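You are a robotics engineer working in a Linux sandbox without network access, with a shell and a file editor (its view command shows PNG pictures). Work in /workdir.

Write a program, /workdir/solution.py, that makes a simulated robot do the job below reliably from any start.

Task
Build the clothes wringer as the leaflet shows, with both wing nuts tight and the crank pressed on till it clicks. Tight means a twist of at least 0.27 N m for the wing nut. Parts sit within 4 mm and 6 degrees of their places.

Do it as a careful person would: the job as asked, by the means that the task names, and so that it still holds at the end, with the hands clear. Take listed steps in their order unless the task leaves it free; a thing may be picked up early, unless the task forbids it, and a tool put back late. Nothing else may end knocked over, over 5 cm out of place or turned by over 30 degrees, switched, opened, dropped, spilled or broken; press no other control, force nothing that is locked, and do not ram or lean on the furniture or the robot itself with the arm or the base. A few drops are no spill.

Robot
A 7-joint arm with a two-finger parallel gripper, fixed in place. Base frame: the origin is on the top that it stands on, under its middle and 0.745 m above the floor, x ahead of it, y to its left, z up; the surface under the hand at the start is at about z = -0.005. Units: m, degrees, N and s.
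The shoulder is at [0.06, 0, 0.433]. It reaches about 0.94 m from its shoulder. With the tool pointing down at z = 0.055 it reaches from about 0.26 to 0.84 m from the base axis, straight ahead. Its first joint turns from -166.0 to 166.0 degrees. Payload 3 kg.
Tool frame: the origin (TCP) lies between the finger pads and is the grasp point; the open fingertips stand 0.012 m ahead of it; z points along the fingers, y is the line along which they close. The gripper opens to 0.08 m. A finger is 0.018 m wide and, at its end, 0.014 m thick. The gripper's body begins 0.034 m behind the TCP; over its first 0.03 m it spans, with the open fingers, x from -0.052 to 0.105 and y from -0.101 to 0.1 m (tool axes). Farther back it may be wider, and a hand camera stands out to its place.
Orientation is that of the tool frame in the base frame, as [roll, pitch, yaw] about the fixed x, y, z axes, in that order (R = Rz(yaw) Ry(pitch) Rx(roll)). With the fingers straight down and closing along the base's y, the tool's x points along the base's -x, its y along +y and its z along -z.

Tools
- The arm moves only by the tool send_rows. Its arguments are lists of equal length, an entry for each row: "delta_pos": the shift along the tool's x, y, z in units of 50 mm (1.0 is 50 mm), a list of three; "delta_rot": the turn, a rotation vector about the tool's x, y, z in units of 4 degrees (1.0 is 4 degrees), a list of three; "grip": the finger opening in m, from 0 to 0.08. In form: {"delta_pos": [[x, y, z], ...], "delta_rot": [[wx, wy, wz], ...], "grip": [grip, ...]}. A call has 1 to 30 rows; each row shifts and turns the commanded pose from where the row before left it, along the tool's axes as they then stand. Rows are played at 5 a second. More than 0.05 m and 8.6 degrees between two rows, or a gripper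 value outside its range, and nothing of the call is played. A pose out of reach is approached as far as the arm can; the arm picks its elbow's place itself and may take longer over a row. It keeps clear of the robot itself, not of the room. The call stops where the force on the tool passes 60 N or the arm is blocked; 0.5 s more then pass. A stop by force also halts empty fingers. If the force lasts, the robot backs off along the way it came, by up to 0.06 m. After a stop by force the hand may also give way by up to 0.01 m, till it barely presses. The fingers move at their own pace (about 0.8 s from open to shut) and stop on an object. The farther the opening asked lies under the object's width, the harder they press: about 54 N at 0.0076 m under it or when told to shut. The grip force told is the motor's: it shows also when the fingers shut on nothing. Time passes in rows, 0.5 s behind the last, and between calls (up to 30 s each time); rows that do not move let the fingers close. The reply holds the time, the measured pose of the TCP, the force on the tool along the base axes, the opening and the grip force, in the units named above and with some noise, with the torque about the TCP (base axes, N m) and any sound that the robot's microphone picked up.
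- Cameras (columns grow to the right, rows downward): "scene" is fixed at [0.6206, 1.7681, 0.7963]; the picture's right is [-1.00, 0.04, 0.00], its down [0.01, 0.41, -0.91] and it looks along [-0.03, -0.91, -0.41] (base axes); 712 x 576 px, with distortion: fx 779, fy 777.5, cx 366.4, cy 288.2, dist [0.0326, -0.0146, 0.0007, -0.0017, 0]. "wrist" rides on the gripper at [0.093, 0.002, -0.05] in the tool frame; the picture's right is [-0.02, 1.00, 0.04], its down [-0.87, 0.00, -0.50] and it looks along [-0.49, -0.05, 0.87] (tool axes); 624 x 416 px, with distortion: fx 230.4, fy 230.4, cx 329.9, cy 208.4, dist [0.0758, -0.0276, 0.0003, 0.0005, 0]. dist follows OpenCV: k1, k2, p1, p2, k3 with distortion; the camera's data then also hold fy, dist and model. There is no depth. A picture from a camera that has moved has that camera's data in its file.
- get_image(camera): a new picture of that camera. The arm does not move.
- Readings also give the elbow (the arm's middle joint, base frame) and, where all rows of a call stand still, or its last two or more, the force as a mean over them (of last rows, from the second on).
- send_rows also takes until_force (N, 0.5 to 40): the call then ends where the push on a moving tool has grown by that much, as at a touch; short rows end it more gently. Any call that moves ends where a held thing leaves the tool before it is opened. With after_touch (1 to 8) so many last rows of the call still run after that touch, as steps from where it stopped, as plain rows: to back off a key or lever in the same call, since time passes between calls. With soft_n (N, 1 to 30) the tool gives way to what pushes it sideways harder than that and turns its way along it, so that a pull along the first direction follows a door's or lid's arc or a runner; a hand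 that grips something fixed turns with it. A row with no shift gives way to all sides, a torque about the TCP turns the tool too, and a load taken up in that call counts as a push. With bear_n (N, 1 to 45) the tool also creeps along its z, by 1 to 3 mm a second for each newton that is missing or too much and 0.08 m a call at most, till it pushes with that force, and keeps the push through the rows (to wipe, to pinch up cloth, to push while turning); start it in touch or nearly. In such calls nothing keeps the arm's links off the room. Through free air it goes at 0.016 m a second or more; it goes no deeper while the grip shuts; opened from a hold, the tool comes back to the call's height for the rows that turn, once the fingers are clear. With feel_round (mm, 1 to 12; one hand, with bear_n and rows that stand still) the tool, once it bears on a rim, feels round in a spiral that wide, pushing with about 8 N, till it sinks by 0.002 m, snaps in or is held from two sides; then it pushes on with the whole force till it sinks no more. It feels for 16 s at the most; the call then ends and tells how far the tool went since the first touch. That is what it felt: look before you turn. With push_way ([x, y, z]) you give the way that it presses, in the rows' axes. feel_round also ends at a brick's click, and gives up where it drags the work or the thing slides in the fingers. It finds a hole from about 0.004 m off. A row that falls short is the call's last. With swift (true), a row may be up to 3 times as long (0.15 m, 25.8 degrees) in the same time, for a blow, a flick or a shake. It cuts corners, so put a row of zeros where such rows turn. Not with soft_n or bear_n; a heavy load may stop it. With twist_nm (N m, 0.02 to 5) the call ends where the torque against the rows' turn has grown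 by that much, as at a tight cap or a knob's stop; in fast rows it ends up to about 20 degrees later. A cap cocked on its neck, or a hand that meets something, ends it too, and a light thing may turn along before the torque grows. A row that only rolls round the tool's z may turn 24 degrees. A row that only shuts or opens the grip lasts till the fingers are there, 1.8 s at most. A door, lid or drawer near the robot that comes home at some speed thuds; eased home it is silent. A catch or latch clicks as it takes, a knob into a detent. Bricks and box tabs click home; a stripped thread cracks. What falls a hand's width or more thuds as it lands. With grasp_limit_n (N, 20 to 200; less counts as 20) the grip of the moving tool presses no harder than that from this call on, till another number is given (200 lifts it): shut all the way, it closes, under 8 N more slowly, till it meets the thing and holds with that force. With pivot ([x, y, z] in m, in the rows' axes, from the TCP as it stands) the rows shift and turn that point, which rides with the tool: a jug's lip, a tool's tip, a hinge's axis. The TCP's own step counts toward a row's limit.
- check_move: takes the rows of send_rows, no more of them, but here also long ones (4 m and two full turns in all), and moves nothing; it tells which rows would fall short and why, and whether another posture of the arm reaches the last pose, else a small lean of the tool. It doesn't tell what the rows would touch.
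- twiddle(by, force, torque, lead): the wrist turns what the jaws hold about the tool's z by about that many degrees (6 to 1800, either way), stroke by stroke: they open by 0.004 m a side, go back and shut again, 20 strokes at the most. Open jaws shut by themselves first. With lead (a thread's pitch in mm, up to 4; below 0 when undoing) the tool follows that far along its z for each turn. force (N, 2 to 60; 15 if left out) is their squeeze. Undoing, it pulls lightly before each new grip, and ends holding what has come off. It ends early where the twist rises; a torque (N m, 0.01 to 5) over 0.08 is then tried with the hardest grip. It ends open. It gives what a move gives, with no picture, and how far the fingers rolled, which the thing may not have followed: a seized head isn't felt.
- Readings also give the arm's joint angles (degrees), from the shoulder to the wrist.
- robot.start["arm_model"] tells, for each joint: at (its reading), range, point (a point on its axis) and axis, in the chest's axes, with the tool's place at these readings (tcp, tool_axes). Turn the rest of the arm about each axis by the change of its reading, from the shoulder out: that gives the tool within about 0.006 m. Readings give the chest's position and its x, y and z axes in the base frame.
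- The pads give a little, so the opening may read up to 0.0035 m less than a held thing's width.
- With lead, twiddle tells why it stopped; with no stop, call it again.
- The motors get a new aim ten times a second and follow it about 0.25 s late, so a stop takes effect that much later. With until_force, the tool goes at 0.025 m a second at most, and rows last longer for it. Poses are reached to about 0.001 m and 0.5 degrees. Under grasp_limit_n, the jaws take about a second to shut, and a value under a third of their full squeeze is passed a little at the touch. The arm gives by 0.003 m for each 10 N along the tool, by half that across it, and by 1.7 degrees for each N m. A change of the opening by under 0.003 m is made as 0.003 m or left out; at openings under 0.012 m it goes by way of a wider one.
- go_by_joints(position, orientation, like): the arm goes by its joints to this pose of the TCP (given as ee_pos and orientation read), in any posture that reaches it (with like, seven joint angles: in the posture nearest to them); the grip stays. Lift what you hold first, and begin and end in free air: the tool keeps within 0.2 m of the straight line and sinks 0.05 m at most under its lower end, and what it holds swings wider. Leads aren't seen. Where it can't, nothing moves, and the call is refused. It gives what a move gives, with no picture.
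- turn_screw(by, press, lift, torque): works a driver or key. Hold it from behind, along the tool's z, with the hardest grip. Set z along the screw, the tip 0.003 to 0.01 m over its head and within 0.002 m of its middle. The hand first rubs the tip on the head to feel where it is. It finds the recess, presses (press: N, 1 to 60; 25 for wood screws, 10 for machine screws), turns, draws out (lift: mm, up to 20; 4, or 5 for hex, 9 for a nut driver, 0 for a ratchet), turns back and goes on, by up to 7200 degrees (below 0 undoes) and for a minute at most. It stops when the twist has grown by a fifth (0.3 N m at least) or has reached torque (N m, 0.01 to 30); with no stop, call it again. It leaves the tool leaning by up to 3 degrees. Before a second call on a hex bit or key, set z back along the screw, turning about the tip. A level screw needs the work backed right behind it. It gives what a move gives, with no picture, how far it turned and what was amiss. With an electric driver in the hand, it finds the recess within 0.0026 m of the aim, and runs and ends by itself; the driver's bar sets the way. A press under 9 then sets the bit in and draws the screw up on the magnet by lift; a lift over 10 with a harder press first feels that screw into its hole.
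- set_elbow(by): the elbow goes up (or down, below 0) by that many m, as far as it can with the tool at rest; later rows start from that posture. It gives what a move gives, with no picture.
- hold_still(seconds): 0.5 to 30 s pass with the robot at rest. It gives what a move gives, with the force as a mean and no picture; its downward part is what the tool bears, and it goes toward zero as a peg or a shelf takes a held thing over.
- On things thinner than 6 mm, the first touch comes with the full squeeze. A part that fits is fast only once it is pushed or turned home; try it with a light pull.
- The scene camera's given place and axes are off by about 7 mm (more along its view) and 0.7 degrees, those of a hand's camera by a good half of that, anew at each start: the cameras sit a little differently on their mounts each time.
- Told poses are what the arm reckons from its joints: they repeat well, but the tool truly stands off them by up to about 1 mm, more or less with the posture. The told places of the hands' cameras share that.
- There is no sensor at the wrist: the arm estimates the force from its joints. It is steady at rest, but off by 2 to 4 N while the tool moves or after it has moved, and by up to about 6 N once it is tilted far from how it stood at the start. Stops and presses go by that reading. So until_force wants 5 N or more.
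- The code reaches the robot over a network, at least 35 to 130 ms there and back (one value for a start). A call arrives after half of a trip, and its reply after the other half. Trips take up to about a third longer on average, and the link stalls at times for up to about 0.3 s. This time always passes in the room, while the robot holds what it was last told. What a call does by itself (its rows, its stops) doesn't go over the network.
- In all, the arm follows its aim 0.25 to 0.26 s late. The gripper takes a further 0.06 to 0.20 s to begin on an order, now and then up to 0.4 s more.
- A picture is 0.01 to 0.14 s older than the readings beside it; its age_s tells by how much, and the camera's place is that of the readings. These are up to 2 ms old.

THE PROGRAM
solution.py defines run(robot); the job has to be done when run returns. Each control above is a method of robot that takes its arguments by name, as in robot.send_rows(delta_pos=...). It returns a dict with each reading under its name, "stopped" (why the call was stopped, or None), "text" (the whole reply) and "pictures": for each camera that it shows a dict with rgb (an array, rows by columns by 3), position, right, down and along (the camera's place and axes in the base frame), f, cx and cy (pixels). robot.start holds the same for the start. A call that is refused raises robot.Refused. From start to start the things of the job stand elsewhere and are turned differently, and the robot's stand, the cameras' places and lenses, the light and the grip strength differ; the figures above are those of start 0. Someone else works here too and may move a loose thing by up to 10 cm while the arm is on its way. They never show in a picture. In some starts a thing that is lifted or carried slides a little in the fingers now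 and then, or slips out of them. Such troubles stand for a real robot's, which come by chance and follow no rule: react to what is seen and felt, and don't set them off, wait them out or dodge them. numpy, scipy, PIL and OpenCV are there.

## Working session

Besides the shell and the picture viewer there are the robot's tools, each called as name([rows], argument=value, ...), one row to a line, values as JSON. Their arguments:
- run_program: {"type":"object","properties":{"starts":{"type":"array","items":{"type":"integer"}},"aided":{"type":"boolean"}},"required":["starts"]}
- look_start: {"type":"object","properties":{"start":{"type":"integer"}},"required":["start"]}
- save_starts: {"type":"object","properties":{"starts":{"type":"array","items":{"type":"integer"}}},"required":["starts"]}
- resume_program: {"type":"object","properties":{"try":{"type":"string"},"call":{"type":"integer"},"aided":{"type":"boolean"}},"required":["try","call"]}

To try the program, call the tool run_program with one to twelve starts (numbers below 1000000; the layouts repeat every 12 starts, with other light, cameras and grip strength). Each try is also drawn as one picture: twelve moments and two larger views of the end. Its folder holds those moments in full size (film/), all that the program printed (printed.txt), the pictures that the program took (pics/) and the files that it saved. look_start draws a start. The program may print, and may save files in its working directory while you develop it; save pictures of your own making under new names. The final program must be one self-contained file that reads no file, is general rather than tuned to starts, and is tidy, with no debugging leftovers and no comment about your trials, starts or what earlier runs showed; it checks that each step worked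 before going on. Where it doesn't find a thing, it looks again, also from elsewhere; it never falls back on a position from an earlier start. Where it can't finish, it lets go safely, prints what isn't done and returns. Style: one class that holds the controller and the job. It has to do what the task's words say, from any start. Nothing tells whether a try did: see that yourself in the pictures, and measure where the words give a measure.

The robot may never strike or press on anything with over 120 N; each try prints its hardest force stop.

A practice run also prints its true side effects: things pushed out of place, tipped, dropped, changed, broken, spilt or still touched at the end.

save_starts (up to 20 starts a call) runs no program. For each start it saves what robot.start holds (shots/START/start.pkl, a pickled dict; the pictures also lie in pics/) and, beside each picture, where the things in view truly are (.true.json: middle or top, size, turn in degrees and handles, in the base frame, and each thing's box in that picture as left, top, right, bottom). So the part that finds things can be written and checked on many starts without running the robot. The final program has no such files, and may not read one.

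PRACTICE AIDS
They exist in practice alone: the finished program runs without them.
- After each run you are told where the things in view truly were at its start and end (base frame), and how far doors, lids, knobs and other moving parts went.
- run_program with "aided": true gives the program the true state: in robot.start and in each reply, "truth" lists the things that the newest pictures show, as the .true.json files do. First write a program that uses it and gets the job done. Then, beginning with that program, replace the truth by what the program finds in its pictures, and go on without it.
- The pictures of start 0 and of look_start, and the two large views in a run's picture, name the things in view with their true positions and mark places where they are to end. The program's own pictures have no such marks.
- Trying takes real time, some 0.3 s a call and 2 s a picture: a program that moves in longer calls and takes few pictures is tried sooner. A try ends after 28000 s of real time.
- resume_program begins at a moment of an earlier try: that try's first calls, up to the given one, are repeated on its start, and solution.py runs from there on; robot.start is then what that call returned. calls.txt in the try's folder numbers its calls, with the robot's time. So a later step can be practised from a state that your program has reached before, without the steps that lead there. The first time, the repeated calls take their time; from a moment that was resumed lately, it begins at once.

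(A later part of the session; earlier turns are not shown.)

View /workdir/runs/065_start423/film.png

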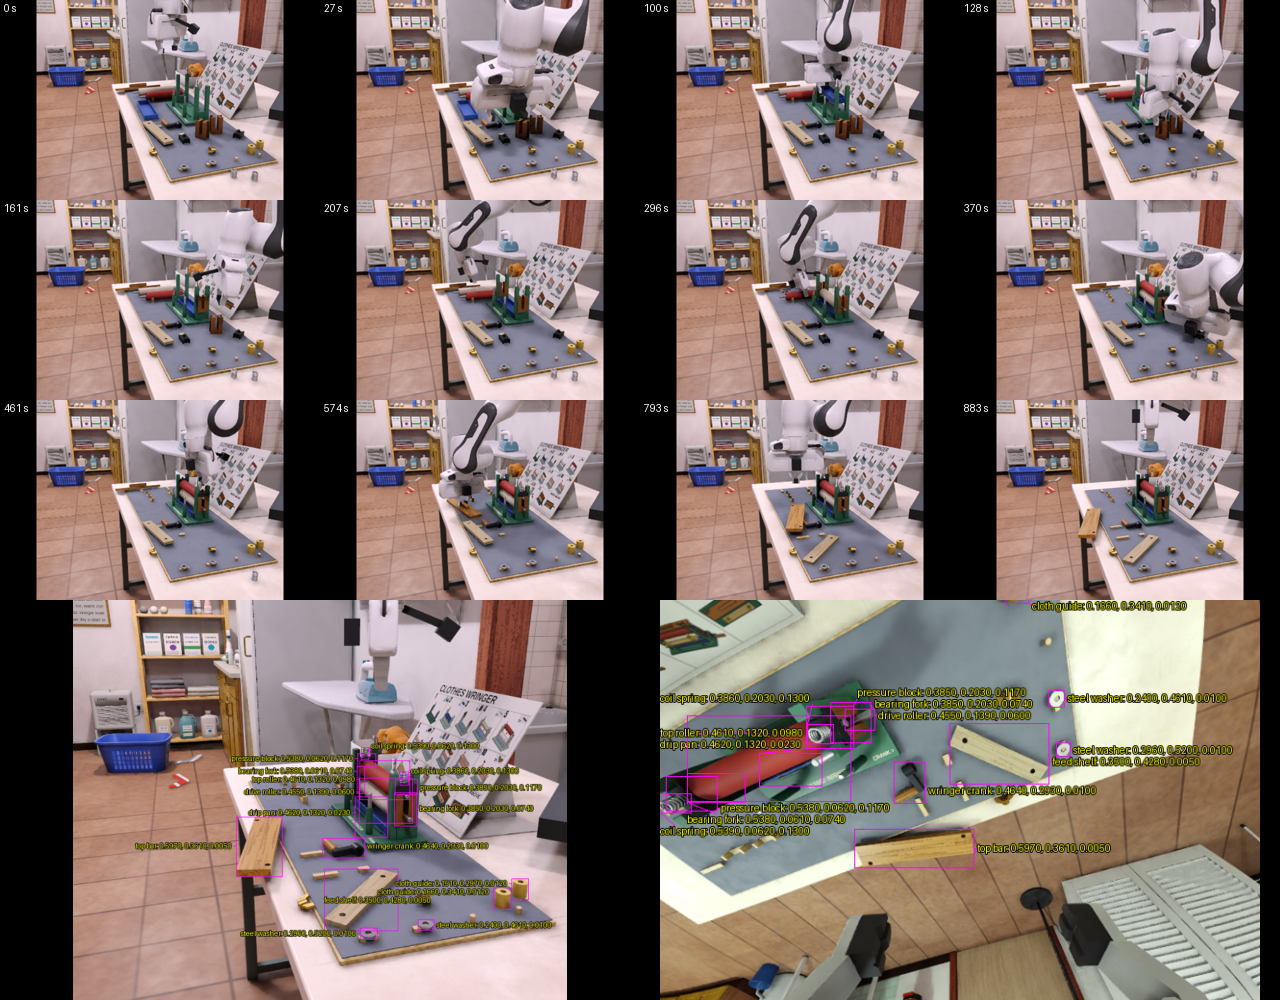

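```bash
cd /workdir && cmp solution.py bak/solution_064.py && echo "final in place"; awk '/== CHECK 9 /{f=1} f' runs/065_start415/log.txt | grep -v -E "^  shot|^  play|^travel|^  review" | cut -c1-200 | head -100; echo ......; awk '/== CHECK 9 /{f=1} f' runs/065_start423/log.txt | grep -v -E "^  shot|^  play|^travel|^  review" | cut -c1-200 | tail -32
```

```text
final in place
== CHECK 9 call 257 real 1084 cpu 111 sim 510.4
plan bar moves 2 cost 21.1 at [-442.7   -6.6   -3.3] up [0. 0. 1.] l20 h317 > l23 h187 drop 0 w39 G[11.4 13.  26.1] PINCH
inspect bar 0.75 (0.58, 0.66, 0.08) moved [-0.4 -0.2  0.9] 1.3 TRUE[0.4 0.3 1.6] tilt 3
took bar width 38.9 41.0 [ 1.1 -1.6 -7.5] 27.2
draw in 10
SOUND 270 ['heard: thud']
DROPPED bar 0.0 0.041
SEEK bar 4 [(np.float64(0.69), array([-148.7, -135.4,   16.9])), (np.float64(0.69), array([-148.7, -135.4,   16.9]))]
plan bar moves 1 cost 5.2 at [-148.7 -135.4   16.9] up [-0. -0.  1.] l2 h269 > l0 h0 drop 0 w16 G[ 0.   0.  27.8] 
inspect bar 0.6 (0.35, 0.98, 0.14) moved [ 0.3 -0.8  0.5] 4.4 TRUE[ 0.9 -0.  17.4] tilt 176
wider 0.89
NO PLAN bar
DRAG bar [-59.2   9.7  -0. ]
SEEK bar 4 [(np.float64(0.99), array([-146.8, -104.1,   27.9])), (np.float64(0.99), array([-146.8, -104.1,   27.9])), (np.float64(0.4), array([-233.1, -228.5,   20. ]))]
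EXAMINE bar 3
inspect bar 0.97 (0.75, 0.94, 0.06) moved [ 0.3  0.  -0.1] 0.6 TRUE[0.1 0.1 0.3] tilt 176
NO PLAN bar
DRAG bar [-59.2   9.7  -0. ]
SEEK bar 4 [(np.float64(0.99), array([-146.8,  -45.4,   27.9])), (np.float64(0.56), array([ -73.4, -283.4,   11.7]))]
EXAMINE bar 3
inspect bar 0.93 (0.74, 0.79, 0.02) moved [0. 0. 0.] 0.0 TRUE[0.6 0.3 0.4] tilt 176
NO PLAN bar
DRAG bar [-29.6   4.8  -0. ]
SEEK bar 4 [(np.float64(0.97), array([-145.5,  -16.8,   27.9])), (np.float64(0.55), array([ -70.2, -280.8,   13.4]))]
EXAMINE bar 3
inspect bar 0.92 (0.73, 0.77, 0.02) moved [ 0.   0.  -0.2] 0.3 TRUE[0.5 0.2 0.2] tilt 176
NO PLAN bar
DRAG bar [29.6 -4.8  0. ]
SEEK bar 4 [(np.float64(0.98), array([-147.1,  -45.9,   27.7])), (np.float64(0.98), array([-147.2,  -45.9,   27.9]))]
EXAMINE bar 3
inspect bar 0.94 (0.74, 0.79, 0.02) moved [ 0.2 -0.   0.4] 0.3 TRUE[0.  0.6 0.5] tilt 176
NO PLAN bar
DRAG bar [-29.6   4.8  -0. ]
SEEK bar 4 [(np.float64(0.7), array([-146.2,  -16.5,   17. ])), (np.float64(0.56), array([ -70.3, -281.8,   12.9]))]
plan bar moves 1 cost 9.5 at [-146.2  -16.5   17. ] up [-0.  -0.1  1. ] l31 h268 > l31 h180 drop 0 w16 G[37.5  0.  29. ] 
inspect bar 0.68 (0.44, 0.96, 0.03) moved [ 0.2 -0.5  0.2] 3.1 TRUE[ 1.8  0.2 17.2] tilt 176
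took bar width 15.7 0.0 [-0.2  0.1  0.4] 42.6
TAKE FAILED
EXAMINE bar 3
inspect bar 0.68 (0.46, 0.81, 0.02) moved [-0.1  0.4 -0.3] 2.5 TRUE[ 1.6  0.4 16.9] tilt 176
plan bar moves 1 cost 12.6 at [-146.2  -16.5   17. ] up [0.  0.1 1. ] l31 h88 > l31 h0 drop 0 w16 G[-37.5   0.   29. ] 
inspect bar 0.66 (0.4, 0.92, 0.0) moved [0.4 0.2 0. ] 0.4 TRUE[ 2.   0.1 16.9] tilt 176
took bar width 15.7 0.0 [ 0.9 -0.3 -0.5] 43.4
TAKE FAILED
EXAMINE bar 3
inspect bar 0.68 (0.47, 0.81, 0.02) moved [-0.5 -0.2  0. ] 0.5 TRUE[ 1.6  0.6 17. ] tilt 176
plan bar moves 1 cost 15.5 at [-146.2  -16.4   17. ] up [-0.  -0.1  1. ] l31 h268 > l31 h180 drop 0 w16 G[37.5  0.  29. ] 
inspect bar 0.67 (0.44, 0.96, 0.03) moved [ 0.3 -0.3 -0.3] 0.9 TRUE[ 1.6  0.2 16.7] tilt 176
took bar width 15.7 0.0 [-0.7 -0.6 -0.1] 44.4
TAKE FAILED
EXAMINE bar 3
inspect bar 0.68 (0.47, 0.81, 0.02) moved [0.1 0.2 0.4] 0.8 TRUE[ 1.6  0.2 17.1] tilt 176
plan bar moves 1 cost 18.4 at [-146.2  -16.8   17.1] up [0.  0.1 1. ] l31 h87 > l31 h0 drop 0 w16 G[-37.5   0.   29. ] 
inspect bar 0.65 (0.35, 0.9, 0.0) moved [-0.1  0.4 -0.1] 0.5 TRUE[ 2.1  0.4 17. ] tilt 176
took bar width 15.7 0.0 [-0.4 -0.  -1.1] 44.9
TAKE FAILED
EXAMINE bar 3
inspect bar 0.68 (0.47, 0.81, 0.02) moved [-0.1 -0.3 -0.1] 0.6 TRUE[ 1.7  0.4 16.9] tilt 176
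plan bar moves 2 cost 17.1 at [-146.2  -16.6   16.9] up [-0.  -0.1  1. ] l4 h269 > l0 h189 drop 0 w53 G[79.3  0.  14.8] 
inspect bar 0.69 (0.42, 0.98, 0.03) moved [-0.8 -0.2  0.9] 2.8 TRUE[ 2.   1.1 17.7] tilt 176
Traceback (most recent call last):
  File "solution.py", line 2313, in run
    seat.done = b.fit(seat)
                ~~~~~^^^^^^
  File "solution.py", line 2177, in fit
    if plan and (self.carry_out(plan) or plan.part.kind is seat.kind and self.fell_home(plan.part, seat)):
                 ~~~~~~~~~~~~~~^^^^^^
  File "solution.py", line 2080, in carry_out
    goal = self.inspect(plan) and self.take(plan) and self.deliver(plan.goal, plan.grasp.firm)
                                  ~~~~~~~~~^^^^^^
  File "solution.py", line 1786, in take
    self.set_grip(0, grasp_limit_n=30 if gentle else 200)
    ~~~~~~~~~~~~~^^^^^^^^^^^^^^^^^^^^^^^^^^^^^^^^^^^^^^^^
  File "solution.py", line 1019, in set_grip
    self.play([self.aim] * 2, **options)
    ~~~~~~~~~^^^^^^^^^^^^^^^^^^^^^^^^^^^
  File "solution.py", line 978, in play
    self.note(self.robot.send_rows(delta_pos=shifts, delta_rot=turns, grip=grips, **options))
              ~~~~~~~~~~~~~~~~~~~~^^^^^^^^^^^^^^^^^^^^^^^^^^^^^^^^^^^^^^^^^^^^^^^^^^^^^^^^^^
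  File "solution.py", line 2268, in call
    if self.calls - _LAST[0] > _LAST[1]: _LAST[0] = 10**9; raise RuntimeError('step cap')
                                                           ^^^^^^^^^^^^^^^^^^^^^^^^^^^^^^
RuntimeError: step cap

......
inspect bar 0.98 (0.75, 0.94, 0.01) moved [ 0.  -0.2  0.1] 0.1 TRUE[-0.3  0.1  0.4] tilt 138
plan shelf moves 1 cost 6.7 at [ 164.3 -189.5    7.7] up [-0.  0.  1.] l8 h190 > l8 h313 drop 0 w35 G[ 1.3  0.  13.7] 
inspect shelf 0.96 (0.75, 0.93, 0.08) moved [-0.2  0.  -0.2] 0.9 TRUE[ 0.2 -0.1  0.2] tilt 0
took shelf width 34.7 33.5 [-0.1  0.3  0.4] 66.3
hold shelf 0.5 [-0. -0. -0.] [ 0.   0.  -0.3] [0.72, 0.72] TRUE[-0.4 -0.3  0.5] tilt 0 TRUE[-0.4 -0.4  0.5] tilt 0
NO PLAN bar
DRAG bar [13.1 58.5  0. ]
SEEK bar 4 [(np.float64(1.0), array([ -31.6, -161. ,   28.5]))]
EXAMINE bar 3
inspect bar 0.97 (0.74, 0.9, 0.01) moved [ 0.  -0.1 -0.2] 1.6 TRUE[ 0.2 -0.5  0.3] tilt 180
NO PLAN bar
DRAG bar [-44.1  40.6   0. ]
SEEK bar 4 [(np.float64(0.99), array([  29.1, -161.2,   28.4]))]
EXAMINE bar 3
inspect bar 1.0 (0.77, 0.92, 0.01) moved [-0.  -0.1  0.1] 0.4 TRUE[-0.6 -0.2  0.5] tilt 180
NO PLAN bar
DRAG bar [-22.1  20.3   0. ]
SEEK bar 4 [(np.float64(0.96), array([  57.6, -163.5,   28.4]))]
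EXAMINE bar 3
inspect bar 0.99 (0.76, 0.91, 0.01) moved [-0.   0.1  0.2] 0.3 TRUE[-0.2 -0.1  0.7] tilt 180
NO PLAN bar
DRAG bar [40.6 44.1  0. ]
SEEK bar 4 [(np.float64(0.82), array([  50.5, -263.6,   16.5]))]
EXAMINE bar 3
inspect bar 0.81 (0.7, 0.99, 0.55) moved [ 0.  -0.1 -0.2] 0.1 TRUE[ 0.1 -0.2  0.1] tilt 138
NO PLAN bar
DRAG bar [-44.1  40.6   0. ]
SEEK bar 4 [(np.float64(0.77), array([  55.4, -259.9,   18.8]))]
EXAMINE bar 3
inspect bar 0.8 (0.68, 0.96, 0.5) moved [-0.1 -0.  -0. ] 0.5 TRUE[ 0.2 -0.3  0.9] tilt 180
NO PLAN bar
== CHECK 18 call 425 real 1590 cpu 184 sim 878.6
```

run_program(starts=[424], aided=false)

```text
start 424: the simulator could not run this start; take another
```

```bash
cd /workdir && wc -l src/* && cat src/a_geom.py src/b_shapes.py
```

```text
   199 src/a_geom.py
   128 src/b_shapes.py
   195 src/b_tkinds.py
   235 src/c_vision.py
   111 src/d_find.py
   164 src/e_arm.py
   357 src/f_see.py
   348 src/g_plan.py
   486 src/h_act.py
  2223 total
"""Builds the hand clothes wringer from its kit, step by step as its leaflet shows."""
from contextlib import suppress
from itertools import islice, takewhile
from types import SimpleNamespace as Record

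import cv2
import numpy as np
from scipy import ndimage
from scipy.sparse import csr_matrix
from scipy.sparse.csgraph import dijkstra
from scipy.spatial import ConvexHull
from scipy.spatial.distance import cdist
from scipy.spatial.transform import Rotation

MM = 0.001
LET_GO = 5 * MM  # how much wider than a part the fingers open to let it go
FREE_AIR = 14 * MM  # the room that the hand keeps when it moves quickly
SEEN = 0.27  # the share of its edges that the pictures must bear out for a part to count as there
TIGHT = 0.52  # the twist that a wing nut gets (N m), well over the 0.27 asked for
EX, EY, EZ = np.eye(3)
LEVEL = (np.eye(3), (20, 20, 0.1, 0.02, 0.02, 20))  # the freedom of a thing that slides on a level top


# ---------------------------------------------------------------- poses

def unit(v):
    v = np.asarray(v, float)
    return v / (np.sqrt((v * v).sum(-1, keepdims=True)) + 1e-12)


def norm(v):
    return float(np.linalg.norm(v))


def dot(a, b):
    return (a * b).sum(-1)


def cross(a, b):
    return np.array([a[1] * b[2] - a[2] * b[1], a[2] * b[0] - a[0] * b[2], a[0] * b[1] - a[1] * b[0]])


def rotation(vector):
    return cv2.Rodrigues(np.array(vector, float))[0]


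def rotvec(matrix):
    return Rotation.from_matrix(matrix[:3, :3]).as_rotvec()


def pose(axes, place):
    T = np.eye(4)
    T[:3, :3], T[:3, 3] = axes, place
    return T


def shift(vector):
    return pose(np.eye(3), vector)


def raised(T, height):
    return shift(EZ * height) @ T


def at_mm(x, y, z):
    return shift(np.array([x, y, z]) * MM)


def turn(axis, degrees):
    return pose(rotation(unit(axis) * np.radians(degrees)), 0)


def inverse(T):
    return pose(T[:3, :3].T, -T[:3, 3] @ T[:3, :3])


def apply(T, points):
    return np.asarray(points, float) @ T[:3, :3].T + T[:3, 3]


def about(point, T):
    """The turn T, made about a point instead of the origin."""
    return shift(point) @ T @ shift(-np.asarray(point))


def angle(a, b):
    return float(np.degrees(np.arctan2(norm(cross(a, b)), a @ b)))


def wrapped(degrees, near=0):
    """The angle, changed by whole turns so that it comes nearest to another."""
    return (degrees - near + 180) % 360 - 180 + near


def turn_between(A, B):
    return float(np.degrees(np.arccos(np.clip((np.sum(A[:3, :3] * B[:3, :3]) - 1) / 2, -1, 1))))


def rounded(T):
    """A pose as finely as the robot keeps it, so that rows add up without drift."""
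    return pose(T[:3, :3], T[:3, 3].round(4))


def swing(a, b):
    """The shortest turn that takes direction a to direction b."""
    axis = cross(a, b)
    return turn(axis if norm(axis) > 1e-9 else cross(a, EX + EY / 3), angle(a, b))


# ---------------------------------------------------------------- solids: unions of convex pieces

def box(x0, x1, y0, y1, z0, z1):
    return np.array([[x, y, z] for x in (x0, x1) for y in (y0, y1) for z in (z0, z1)], float)


def circle(radius, z, x=0.0, y=0.0, sides=20):
    a = (np.arange(sides) + 0.5) * 2 * np.pi / sides
    r = radius * (1 + 2.5 / sides ** 2)
    return np.c_[x + r * np.cos(a), y + r * np.sin(a), np.full(sides, float(z))]


def rod(radius, z0, z1, x=0.0, y=0.0, sides=20):
    return np.vstack([circle(radius, z, x, y, sides) for z in (z0, z1)])


def solid(pieces, holes=(), step=2.5, scale=1.0):
    """A solid from the corners of its pieces and the rims of its holes (mm), with points along its edges."""
    planes, edges, count = [], [], 0
    for corners in pieces:
        hull = ConvexHull(corners)
        faces = hull.equations
        planes.append(faces[np.unique(faces.round(4) + 0.0, axis=0, return_index=True)[1]])
        for f, (triangle, beside) in enumerate(zip(hull.simplices + count, hull.neighbors)):
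            for k, g in enumerate(beside):
                if f < g and faces[f, :3] @ faces[g, :3] < 0.9999:
                    edges.append((triangle[k - 1], triangle[k - 2], faces[f, :3], faces[g, :3], False))
        count += len(corners)
    for rim, normal in holes:
        edges += [(count + k, count + (k + 1) % len(rim), normal, normal, True) for k in range(len(rim))]
        count += len(rim)
    corners = np.vstack(list(pieces) + [rim for rim, _ in holes])
    first, second, left, right, drawn = (np.array(column) for column in zip(*edges))
    counts = np.maximum(1, np.round(np.linalg.norm(corners[second] - corners[first], axis=1) / step)).astype(int)
    edge = np.repeat(np.arange(len(edges)), counts)
    share = np.concatenate([(np.arange(n) + 0.5) / n for n in counts])[:, None]
    size = scale * MM
    a, b = corners[first[edge]] * size, corners[second[edge]] * size
    points, along, left, right = a + (b - a) * share, unit(b - a), left[edge], right[edge]
    s = Record(planes=np.vstack(planes) * [1, 1, 1, size], corners=np.vstack(pieces) * size,
               pieces=[p * size for p in pieces], starts=np.cumsum([0] + [len(p) for p in planes[:-1]]))
    s.middle, s.half = (s.corners.min(0) + s.corners.max(0)) / 2, np.ptp(s.corners, axis=0) / 2
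    s.radius, s.pattern = np.linalg.norm(s.corners - s.middle, axis=1).max(), None
    filled = sum(distance(s, points + 0.2 * MM * (np.cos(t) * left + np.sin(t) * np.cross(along, left))) < 0
                 for t in (np.arange(16) + 0.5) * np.pi / 8)
    smooth = (np.sum(left * right, 1) > 0.85) & ~drawn[edge]
    keep = drawn[edge] | np.where(smooth, filled <= 8, (filled != 8) & (filled < 15))
    s.points, s.along, s.left, s.right, s.smooth = (v[keep] for v in (points, along, left, right, smooth))
    s.src = (first[edge][keep], second[edge][keep], share[keep])  # DEV
    return s


def distance(s, points):
    """Signed distance of points from a solid, a little short of the truth near its edges."""
    heights = s.planes[:, :3] @ points.T + s.planes[:, 3:]
    return np.min([h.max(0) for h in np.split(heights, s.starts[1:])], axis=0)


def gap(a, b, limit):
    """The distance between two (solid, pose) pairs, where it is under the limit."""
    least = limit
    for (s, S), (t, T) in ((a, b), (b, a)):
        relative = inverse(S) @ T
        if np.any(np.abs(apply(relative, t.middle) - s.middle) > s.half + t.radius + limit):
            return limit
        points = apply(relative, t.points)
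        points = points[np.all(np.abs(points - s.middle) < s.half + limit, axis=1)]
        if len(points):
            least = min(least, distance(s, points).min())
    return least


def hidden(s, points, eye, slack=0.3 * MM):
    """Which of the points the solid hides from the eye (all in the solid's axes)."""
    planes = s.planes.astype(np.float32)
    near = planes[:, :3] @ points.T.astype(np.float32) + (planes[:, 3:] + np.float32(slack))
    far = (planes[:, :3] @ eye + planes[:, 3] + slack).astype(np.float32)[:, None]
    crossing = near / (near - far + np.float32(1e-12))
    enter = np.where(near > 0, np.where(far > 0, 2, crossing), 0)
    leave = np.where((far > 0) & (near <= 0), crossing, 1)
    cuts = s.starts[1:]
    return np.any([a.max(0) < b.min(0) for a, b in zip(np.split(enter, cuts), np.split(leave, cuts))], axis=0)


def edges_seen(s, eye):
    """Indices of the edge points of a solid that show from the eye (in the solid's axes)."""
    sight = eye - s.points
    left, right = np.sum(sight * s.left, 1) > 0, np.sum(sight * s.right, 1) > 0
    index = np.flatnonzero(np.where(s.smooth, left ^ right, left | right))
    return index[~hidden(s, s.points[index], eye)]


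# ---------------------------------------------------------------- the kit (mm, at the nominal size)
# The frame's axes: x runs to the crank end, y to the back, z up from the board that it stands on.

SIDES = (1, -1)
POST_X, POST_TOP, SILL_TOP = 103.15, 139.3, 41.0
STUD_Y, STUD_TOP = 21.0, 167.2
PIN_X, PIN_Y, PIN_FOOT, PIN_TOP = 66.9, -52.35, 64.45, 91.9
ROLLER_RADIUS, SHAFT_RADIUS, DRIVE_END = 19.15, 4.7, 137.5
BAR_THICK = 11.4
BOARD_TOP, BOARD_X, BOARD_Y = -0.5, (-411.2, 411.2), (-220.0, 96.0)
TABLE_TOP, BATTEN_TOP = -10.0, 7.4
SHELF_REST = (152.5, -176.6, BATTEN_TOP)


def frame_shape():
    pieces = [box(-125.6, 125.6, -71.3, 42.7, 3, 10.2)]
    for s in SIDES:
        pieces += [box(s * 95.95, s * 110.3, t * 14.65, t * 27.2, 10.2, POST_TOP) for t in SIDES]
        pieces += [box(s * 95.95, s * 110.3, -14.65, 14.65, 10.2, SILL_TOP),
                   rod(3.7, POST_TOP, STUD_TOP, s * POST_X, -s * STUD_Y, 12),
                   rod(6.1, 10.2, PIN_FOOT, s * PIN_X, PIN_Y, 12), rod(3.5, PIN_FOOT, PIN_TOP, s * PIN_X, PIN_Y, 12)]
    return pieces, []


def rests_shape():
    """The battens, chocks and pegs on the kit's board."""
    spots = [(-357.7, 9.7, 28.4, 4.9), (-357.7, -133.1, 28.4, 4.9), (109.6, -176.6, 4.7, 20.7),
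             (195.5, -176.6, 4.7, 20.7), (193.6, -109.8, 5.5, 9.4), (381.9, -95.7, 3.7, 13.3),
             (381.9, -171.7, 3.7, 13.3)]
    chocks = [box(x + a, x + b, y - 6, y + 6, BOARD_TOP, top) for x in (-198.5, -270.1) for y in (-4.8, -119.6)
              for a, b, top in ((-26, -21.9, 17.8), (-21.9, 21.9, 3), (21.9, 26, 17.8))]
    return (chocks + [box(x - a, x + a, y - b, y + b, BOARD_TOP, BATTEN_TOP) for x, y, a, b in spots]
            + [rod(3.7, BOARD_TOP, 10.5, 381.9, y, 12) for y in (54, -19.4)]), []


def pan_shape():
    walls = [box(-91.3, 91.3, s * 24.3, s * 26.8, 0, 20.8) for s in SIDES]
    ends = [box(s * 88.8, s * 91.3, -24.3, 24.3, 0, 20.8) for s in SIDES]
    return walls + ends + [box(-88.8, 88.8, -24.3, 24.3, 0, 2.9)], []


def flanges(height):
    return [box(t * 8.37, t * 11.8, s * 13.65, s * 19.8, 0, height) for s in SIDES for t in SIDES]


def fork_shape():
    prongs = [box(-11.8, 11.8, s * 5.42, s * 13.65, 0, 60.3) for s in SIDES]
    return prongs + flanges(60.3) + [box(-11.8, 11.8, -5.42, 5.42, 0, 12)], []


def roller_shape(end):
    return [rod(ROLLER_RADIUS, -88.2, 88.2, sides=28), rod(SHAFT_RADIUS, 88.2, end, sides=12),
            rod(SHAFT_RADIUS, -118.2, -88.2, sides=12)], []


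def block_shape():
    return [box(-11.8, 11.8, -13.65, 13.65, 0, 14.3), rod(3.6, 14.3, 23, sides=12)] + flanges(14.3), []


def tube_shape(radius, bore, height):
    return [rod(radius, 0, height)], [(circle(bore, height, sides=16), EZ), (circle(bore, 0, sides=16), -EZ)]


def bar_shape():
    holes = [(circle(4.0, z, s * POST_X, -s * STUD_Y, 12), n) for s in SIDES for z, n in ((BAR_THICK, EZ), (0, -EZ))]
    handle = np.vstack([box(-46.5, 46.5, -8.1, 8.1, BAR_THICK, 26.5), box(-44.5, 44.5, -6.1, 6.1, 28.4, 28.5)])
    return [box(-120.5, 120.5, -27.6, 27.6, 0, BAR_THICK), handle], holes


def nut_shape():
    wing = [(6.86, 2.54), (16.82, 8.75), (18.87, 19.9), (11.72, 20.66), (6.86, 12.05)]
    hub, holes = tube_shape(7.46, 4.1, 12.54)
    return hub + [np.array([[s * x, y, z] for x, z in wing for y in (-1.45, 1.45)]) for s in SIDES], holes


def shelf_shape():
    holes = [(circle(4.2, z, s * PIN_X, 0, 12), n) for s in SIDES for z, n in ((8.4, EZ), (0, -EZ))]
    return [box(-87.9, 87.9, -17.15, 17.15, 0, 8.4)], holes


def crank_shape():
    return ([rod(9.7, 0, 18.9), box(6, 44, -6.1, 6.1, 8.6, 18.9), rod(8.37, 18.9, 63.8, 37)],
            [(circle(5, 0, sides=12), -EZ)])


def finger_shape():
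    """A shut finger in tool axes: the tip with its pad, the slanted shank and the root."""
    return [box(-8.7, 8.7, 0, 14.5, -6, 12), box(-10.5, 10.5, 12, 26.4, -36, -23),
            np.vstack([box(-8.7, 8.7, 8, 15.5, -6.1, -6), box(-10.5, 10.5, 19, 26.4, -23, -22.9)])], []


def palm_shape(camera_place):
    """The rest of the hand in tool axes: body, the box on its back, the camera with its stalk, and the flange."""
    body = np.vstack([box(-17, 17, -97, 97, -35, -34), box(-20.5, 20.5, -103, 101, -44, -40),
                      box(-26, 26, -103, 101, -108, -100)])
    camera = np.vstack([apply(shift(place) @ turn(EY, -34), box(-13, 13, -14, 14, -23, 1))
                        for place in ([88, 0, -50], camera_place / MM)])
    stalk = np.vstack([box(28, 29, -5, 5, -102, -90), box(90, 91, -5, 5, -72, -60)])
    return [body, box(-52, -26, -16, 16, -84, -46), camera, stalk, rod(46, -250, -98, sides=10),
            box(-36, 36, -100, 100, -148, -106)], []


def wrist_shape():
    """The wrist joint and the end of the forearm, which runs along z."""
    return [np.vstack([circle(radius, z, sides=8) for radius, z in ((66, -130), (66, 28), (34, 64))])], []


def robot_shape(margin):
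    """The robot's plinth, with a margin round it, and its trunk, in the base frame."""
    plinth = np.vstack([rod(30 + margin, -20, 135, s * 152, t * 152, 12) for s in SIDES for t in SIDES])
    return [plinth, rod(115, 107, 520, 30, 0, 10)], []


def backdrop_shape():
    """The room that the leaflet and the laundry tub take behind the board, in the frame's axes."""
    leaflet = np.vstack([box(-350, 175, 112, 400, -20, -10), box(-350, 175, 260, 400, 269, 270)])
    return [leaflet, box(-750, -350, 108, 400, -20, 62), box(-750, -350, 155, 400, -20, 110)], []


def pad_marks(opening):
    """Points and directions along the sharp edges of the black finger pads, in tool axes."""
    lines = np.array([[(-8.3, 1.5, -6.0), (-8.3, 7, -6.0)], [(-7, 8.35, -6.0), (7, 8.35, -6.0)],
                      [(8.3, 9.66, -4), (8.3, 9.66, 6)], [(6.7, 2, 10.67), (6.7, 8.5, 10.67)],
                      [(-8.3, 0.07, -5), (-8.3, 0.07, 1)]]) * MM + EY * opening / 2
    lines = np.vstack([lines, lines * [1, -1, 1]])
    return np.vstack([np.linspace(a, b, 8) for a, b in lines]), np.repeat(unit(lines[:, 1] - lines[:, 0]), 8, 0)
```

```bash
cd /workdir && cat src/b_tkinds.py
```

```text
def kit(scale, hand):
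    """The kinds of part. rests: which way is down, in the part's axes, and the turn after which it looks the same.

    A washer or a large part lies as its first rest tells, unless it has fallen. Only the first three are steady enough
    to put a part down in.
    """
    upright, on_side, still = (-EZ, 180), (EX, 180), (-EZ, 1)
    table = {
        "pan": (1, "blue", pan_shape(), [upright, (EZ, 180), (EY, 360), (EX, 360)]),
        "top roller": (1, "red", roller_shape(118.2), [on_side]),
        "bar": (1, "brown", bar_shape(), [upright, (EY, 360), (unit([0, 0.61, 0.79]), 360)]),
        "drive roller": (1, "pale", roller_shape(DRIVE_END), [(EX, 360)]),
        "shelf": (1, "wood", shelf_shape(), [upright, (EY, 180)]),
        "fork": (2, "red", fork_shape(), [upright, (EX, 360), (EY, 360), (EZ, 180)]),
        "guide": (2, "yellow", tube_shape(10.43, 3.9, 22.8), [still, on_side]),
        "crank": (1, "black and brown", crank_shape(), [(down, 360) for down in (unit([0.21, 0, -1]), EY, -EY, EX)]),
        "nut": (2, "brass", nut_shape(), [upright] + [(unit([x, 1, 0]), 360) for x in (0, 0.33, -0.33)]),
        "block": (2, "black", block_shape(), [upright, (EX, 360), (EY, 360)]),
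        "washer": (2, "steel and pale", tube_shape(10.6, 3.9, 3.0), [still, on_side]),
        "spring": (2, "steel", tube_shape(7.1, 4.9, 20.7), [still, on_side])}
    kinds = {}
    for name, (count, colour, shape, rests) in table.items():
        large = np.ptp(np.vstack(shape[0]), axis=0).max() > 100
        s = solid(*shape, step=4 if large else 2, scale=scale)
        clear = [grasp for grasp in grasps(name, scale)
                 if all(gap(piece, (s, np.eye(4)), MM) > 0.8 * MM for piece in hand(grasp.G, grasp.width + 12 * MM))]
        kinds[name] = Record(name=name, count=count, colour=colour, large=large, tube=rests[0] is still, solid=s,
                             rests=rests[:1] if large or name == "washer" else rests, falls=rests, grasps=clear,
                             hunts=0, fallen=False)
    coils = [(circle(6.2, z), side * EZ) for z in (6, 10.3, 14.7) for side in SIDES]
    kinds["spring"].solid.pattern = solid([rod(6.2, 2, 18.7)], coils, step=2, scale=scale)
    thin = kinds["washer"].solid
    thin.left = thin.right = np.sign(thin.points - thin.middle) * EZ
    return kinds


def grasps(name, scale):
    """The ways to hold a kind of part.

    G is the tool's pose in the part's axes as the fingers close, and H once the part is lifted. fits: it may go into
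    its seat so. firm: it sits in the fingers just so. grounded: the fingertips go down till they touch the table.
    """
    found = []

    def add(centre, closing, approach, width, depths, pitches, cost=0.0, roll=0.0, squares=False, **traits):
        base = pose(np.array([cross(closing, approach), closing, approach]).T, np.array(centre) * scale * MM)
        for rank, depth in enumerate(depths):
            for pitch in pitches:
                G, H = (base @ turn(EX, r) @ turn(EY, pitch) @ at_mm(0, 0, -depth)
                        for r in (roll, 0 if squares else roll))
                found.append(Record(G=G, H=H, width=width * scale * MM, cost=cost + 0.4 * rank,
                                    **{"fits": True, "firm": True, "grounded": False, **traits}))

    def add_by_tips(point, under, closing, down, width, leans, cost, **traits):
        """Grasps in which the pads close on a given point with their lowest corners so far under it."""
        for lean in leans:
            tipped, level = turn(closing, lean)[:3, :3], cross(down, closing)
            lowest = point + under * (down + (level / np.tan(np.radians(2 * lean)) if lean else 0))
            corner = 8.7 / scale * np.sign(lean) * (tipped @ level)
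            add(lowest - corner, closing, tipped @ down, width, [12], [0], cost, fits=False, grounded=True, **traits)

    steep, slanted = (0, 8, -8, 16, -16, 24, -24, 31, -31), (38, -38, 45, -45, 52, -52, 60, -60)
    across = (75, -75, 90, -90, 110, -110)
    if name == "pan":
        for x in (0, 16, -16, 24, -24, 32, -32):
            add((x, 0, 15), EY, -EZ, 53.6, [6.5], steep[:3], abs(x) / 50)
        add((0, 0, 6), EY, EZ, 53.6, [6.5], steep, 2, fits=False)
        for side in SIDES:
            add((74, 0, 10.4), side * EY, -EZ, 53.6, [8], slanted + (135, -135, 149, -149), 2, fits=False)
            add((0, -20, 10.4), side * EZ, EY, 20.8, [3], steep[:5], 2, fits=False)
    elif "roller" in name:
        for z in (0, 14, -14, 26, -26):
            for side in SIDES:
                add((0, 0, z), side * EY, EX, 2 * ROLLER_RADIUS, [3], steep, abs(z) / 50)
    elif name == "fork":
        for y in (0, 11, -11):
            add((0, y, 54), EX, -EZ, 23.6, [4, 7], steep, abs(y) / 40)
        add((0, 0, 48), EX, -EZ, 23.6, [4], slanted, 0.5)
        add((0, 0, 48), EY, -EZ, 39.6, [4, 6], slanted, 1)
        for closing, width in ((EX, 23.6), (EY, 39.6)):
            add((0, 0, 30), closing, -EZ, width, [5], across, 1, fits=False)
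            add((0, 0, 12), closing, -EZ, width, [4], (128, -128, 135, -135, 142, -142, 180), 1, fits=False)
    elif name == "block":
        for y in (0, 6, -6, 11, -11):
            add((0, y, 9), EX, -EZ, 23.6, [5, 8], steep if y else steep + slanted, abs(y) / 40)
        add((0, 0, 8), EY, -EZ, 39.6, [5, 7], steep + slanted, 3)
        for closing, width in ((EX, 23.6), (EY, 39.6)):
            add((0, 0, 7), closing, -EZ, width, [6], across + (135, -135, 160, -160), 1, fits=False)
    elif name in ("spring", "guide"):
        width, depths = (15, [4, 7, 10, 12]) if name == "spring" else (20.9, [3, 7.5, 10])
        add((0, 0, 14), EY, -EZ, width, depths, steep + slanted)
        add((0, 0, 11), EY, -EZ, width, [7], across[:4], 1, fits=False)
        add((0, 0, 11), EZ, EX, 20.7 if name == "spring" else 22.8, [7], steep[:1], 3, fits=False)
    elif name == "washer":
        add((0, 0, 1.5), EY, -EZ, 21.2, [8, 9.5], steep[:3])
        add((0, 0, 1.5), EY, -EZ, 21.2, [12.5], steep[:1], 2, grounded=True)
        add_by_tips(EZ * 3, 1.5, EY, -EZ, 21.2, (10, -10, 20, -20, 30, -30), 3)
    elif name == "bar":
        for x in (0, 18, -18, 34, -34):
            add((x, 0, 22), EY, -EZ, 16.2, [6.5, 9], steep, abs(x) / 25)
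            for roll in (10, -10):
                add((x, 0, 22), EY, -EZ, 17.2, [9, 11, 13], steep, 2.5 + abs(x) / 25, roll, True, fits=False)
            for roll in (14, -14, 20, -20, 25, -25):
                _, closing, up = turn(EX, roll)[:3, :3].T
                edge = np.array([x, -27.6 * np.sign(roll), 17.5 * abs(closing[2]) / scale + 0.7])
                reach = (np.array([x, 8.1 * np.sign(roll), 26.5]) - edge) @ closing
                add_by_tips(edge + closing * reach / 2, 0, closing, -up, abs(reach), (0, 12, -12, 24, -24),
                            abs(roll) / 3, firm=False)
        for side in SIDES:
            for roll in (0, 18, -18, 26, -26):
                add((0, -20, 5.7), side * EZ, EY, 11.4 + abs(roll) / 8, [4], steep[:5], 2 + abs(roll) / 10, roll, True,
                    fits=False)
        for x in (0, 62, -62, 82, -82, 102, -102):
            add((x, 0, 6), EY, -EZ, 55.2, [9, 13], steep[:1] + steep[3:] + slanted[:4], 2 + abs(x) / 25, fits=False)
    elif name == "nut":
        add((0, 0, 8), EY, -EZ, 14.9, [6], steep[:5])
        add((0, 0, 19), EX, -EZ, 37.7, [2], steep[:5], 1)
        for tips in unit([[x, y, 0] for x in SIDES for y in (0, 0.3, -0.3)]):
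            for down in (cross(EZ, tips), cross(tips, EZ)):
                add_by_tips(EZ * 18 + down * 4, 1.5, tips, down, 37.7 - 3 * abs(tips[1]), (0, 20, -20) + slanted[:6], 1)
    elif name == "shelf":
        for x in (0, 20, -20, 36, -36):
            for roll in (14, -14, 0):
                add((x, 0, 4.2), EY, -EZ, 35.3 if roll else 34.3, [7.5, 9.5], steep[:5], abs(x) / 25, roll)
        for x in (0, 35, -35, 58, -58, 78, -78):
            add_by_tips(np.array([x, 0, 5.7]), 4.2, EY, -EZ, 34.3, (0, 15, -15, 30, -30, 45, -45), 2 + abs(x) / 25)
            for side in SIDES:
                add((x, -11, 4.2), side * EZ, EY, 8.4, [4], steep[:5], 1 + abs(x) / 25, fits=False)
    elif name == "crank":
        for side in SIDES:
            add((0, 0, 12), side * EY, -EZ, 19.4, [3, 6], (24, 31, 38, 45, 52, -24, -31, -38, -45, -52))
            for closing in (EX, EY):
                add((37, 0, 50), side * closing, -EZ, 16.7, [4, 8], (0, 16, -16) + slanted + across, 1, fits=False)
            add((37, 0, 50), side * EX, -EZ, 16.7, [9.5], (42, -42), 1.5, fits=False)
            for up in SIDES:
                add((3, 0, 9.45), side * EZ, up * EY, 18.9, [4], (0, 16, -16), 2, fits=False)
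    return found


def pinches(s, T):
    """Ways to pinch a part from above however it lies, deepest first. It may turn between the pads."""
    points, found = apply(T, s.points), []
    flat = np.ptp(points[:, 2]) < 6 * MM
    for heading in range(0, 360, 15):
        for aside in (0, 5, -5):
            over = shift(points.mean(0)) @ turn(EZ, heading) @ turn(EY, 180) @ at_mm(aside, 0, 0)
            x, y, _ = apply(inverse(over), points).T
            low, high = (end(y[np.abs(x) < 10 * MM]) for end in (np.min, np.max))
            beside = [x[beyond] for beyond in (y < low - MM, y > high + MM) if beyond.any()]
            wedged = any(sides.min() < 0 < sides.max() for sides in beside)
            if high - low > 0.066 or wedged:
                continue
            middle = inverse(T) @ over @ shift(EY * (low + high) / 2)
            found += [Record(G=(G := middle @ turn(EY, pitch) @ at_mm(0, 0, -depth)), H=G, width=high - low,
                             cost=(depth / 7) ** 3 + abs(aside) / 5 + len(beside) + (abs(pitch) > 40),
                             fits=False, firm=False, grounded=flat and depth > 10)
                      for pitch in (0, 20, -20, 38, -38, 50, -50) for depth in (5, 7.5, 10, 12.5)]
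    return sorted(found, key=lambda grasp: grasp.cost)


def lookalikes(kind, T):
    """The poses in which a part looks as it does at T; a round one that lies is turned with its x about down."""
    if not kind.tube and "roller" not in kind.name:
        return [T] if kind.name == "crank" else [T, T @ turn(EZ, 180)]
    flip = about(kind.solid.middle, turn(EX, 180))
    if abs(T[2, 2]) > 0.7:
        return [(T if T[2, 2] > 0 else T @ flip) @ turn(EZ, a) for a in range(0, 360, 15)]
    T = T @ turn(EZ, np.degrees(np.arctan2(-T[2, 1], -T[2, 0])))
    ends = [T] if kind.name == "drive roller" else [T, T @ flip]
    return [P @ turn(EZ, a) for P in ends for a in (0, 10, -10, 20, -20)]


def unspun(kind, T, like):
    """The pose T, but for a round part without the turn about its own axis that sets it apart from the other pose."""
    if not kind.tube and "roller" not in kind.name:
        return T
    return pose(swing(like[:3, 2], T[:3, 2])[:3, :3] @ like[:3, :3], T[:3, 3])


def backward(T):
    """The way up for the tool at T that keeps to the plane of the pads."""
    return unit(EZ - T[:3, 1] * T[2, 1])


def outward(T):
    """The way along the pads that leads away from the robot's plinth, for a tool that stands beside it; else zero."""
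    way = unit(T[:3, 3] * [1, 1, 0]) * (np.abs(T[:2, 3]).max() < 0.25)
    return way - T[:3, 1] * (T[:3, 1] @ way)


def backed(T, length):
    """The tool's pose on the way to or from a grasp, so far above it."""
    return shift(backward(T) * length + outward(T) * max(0, length - 14 * MM)) @ T
```

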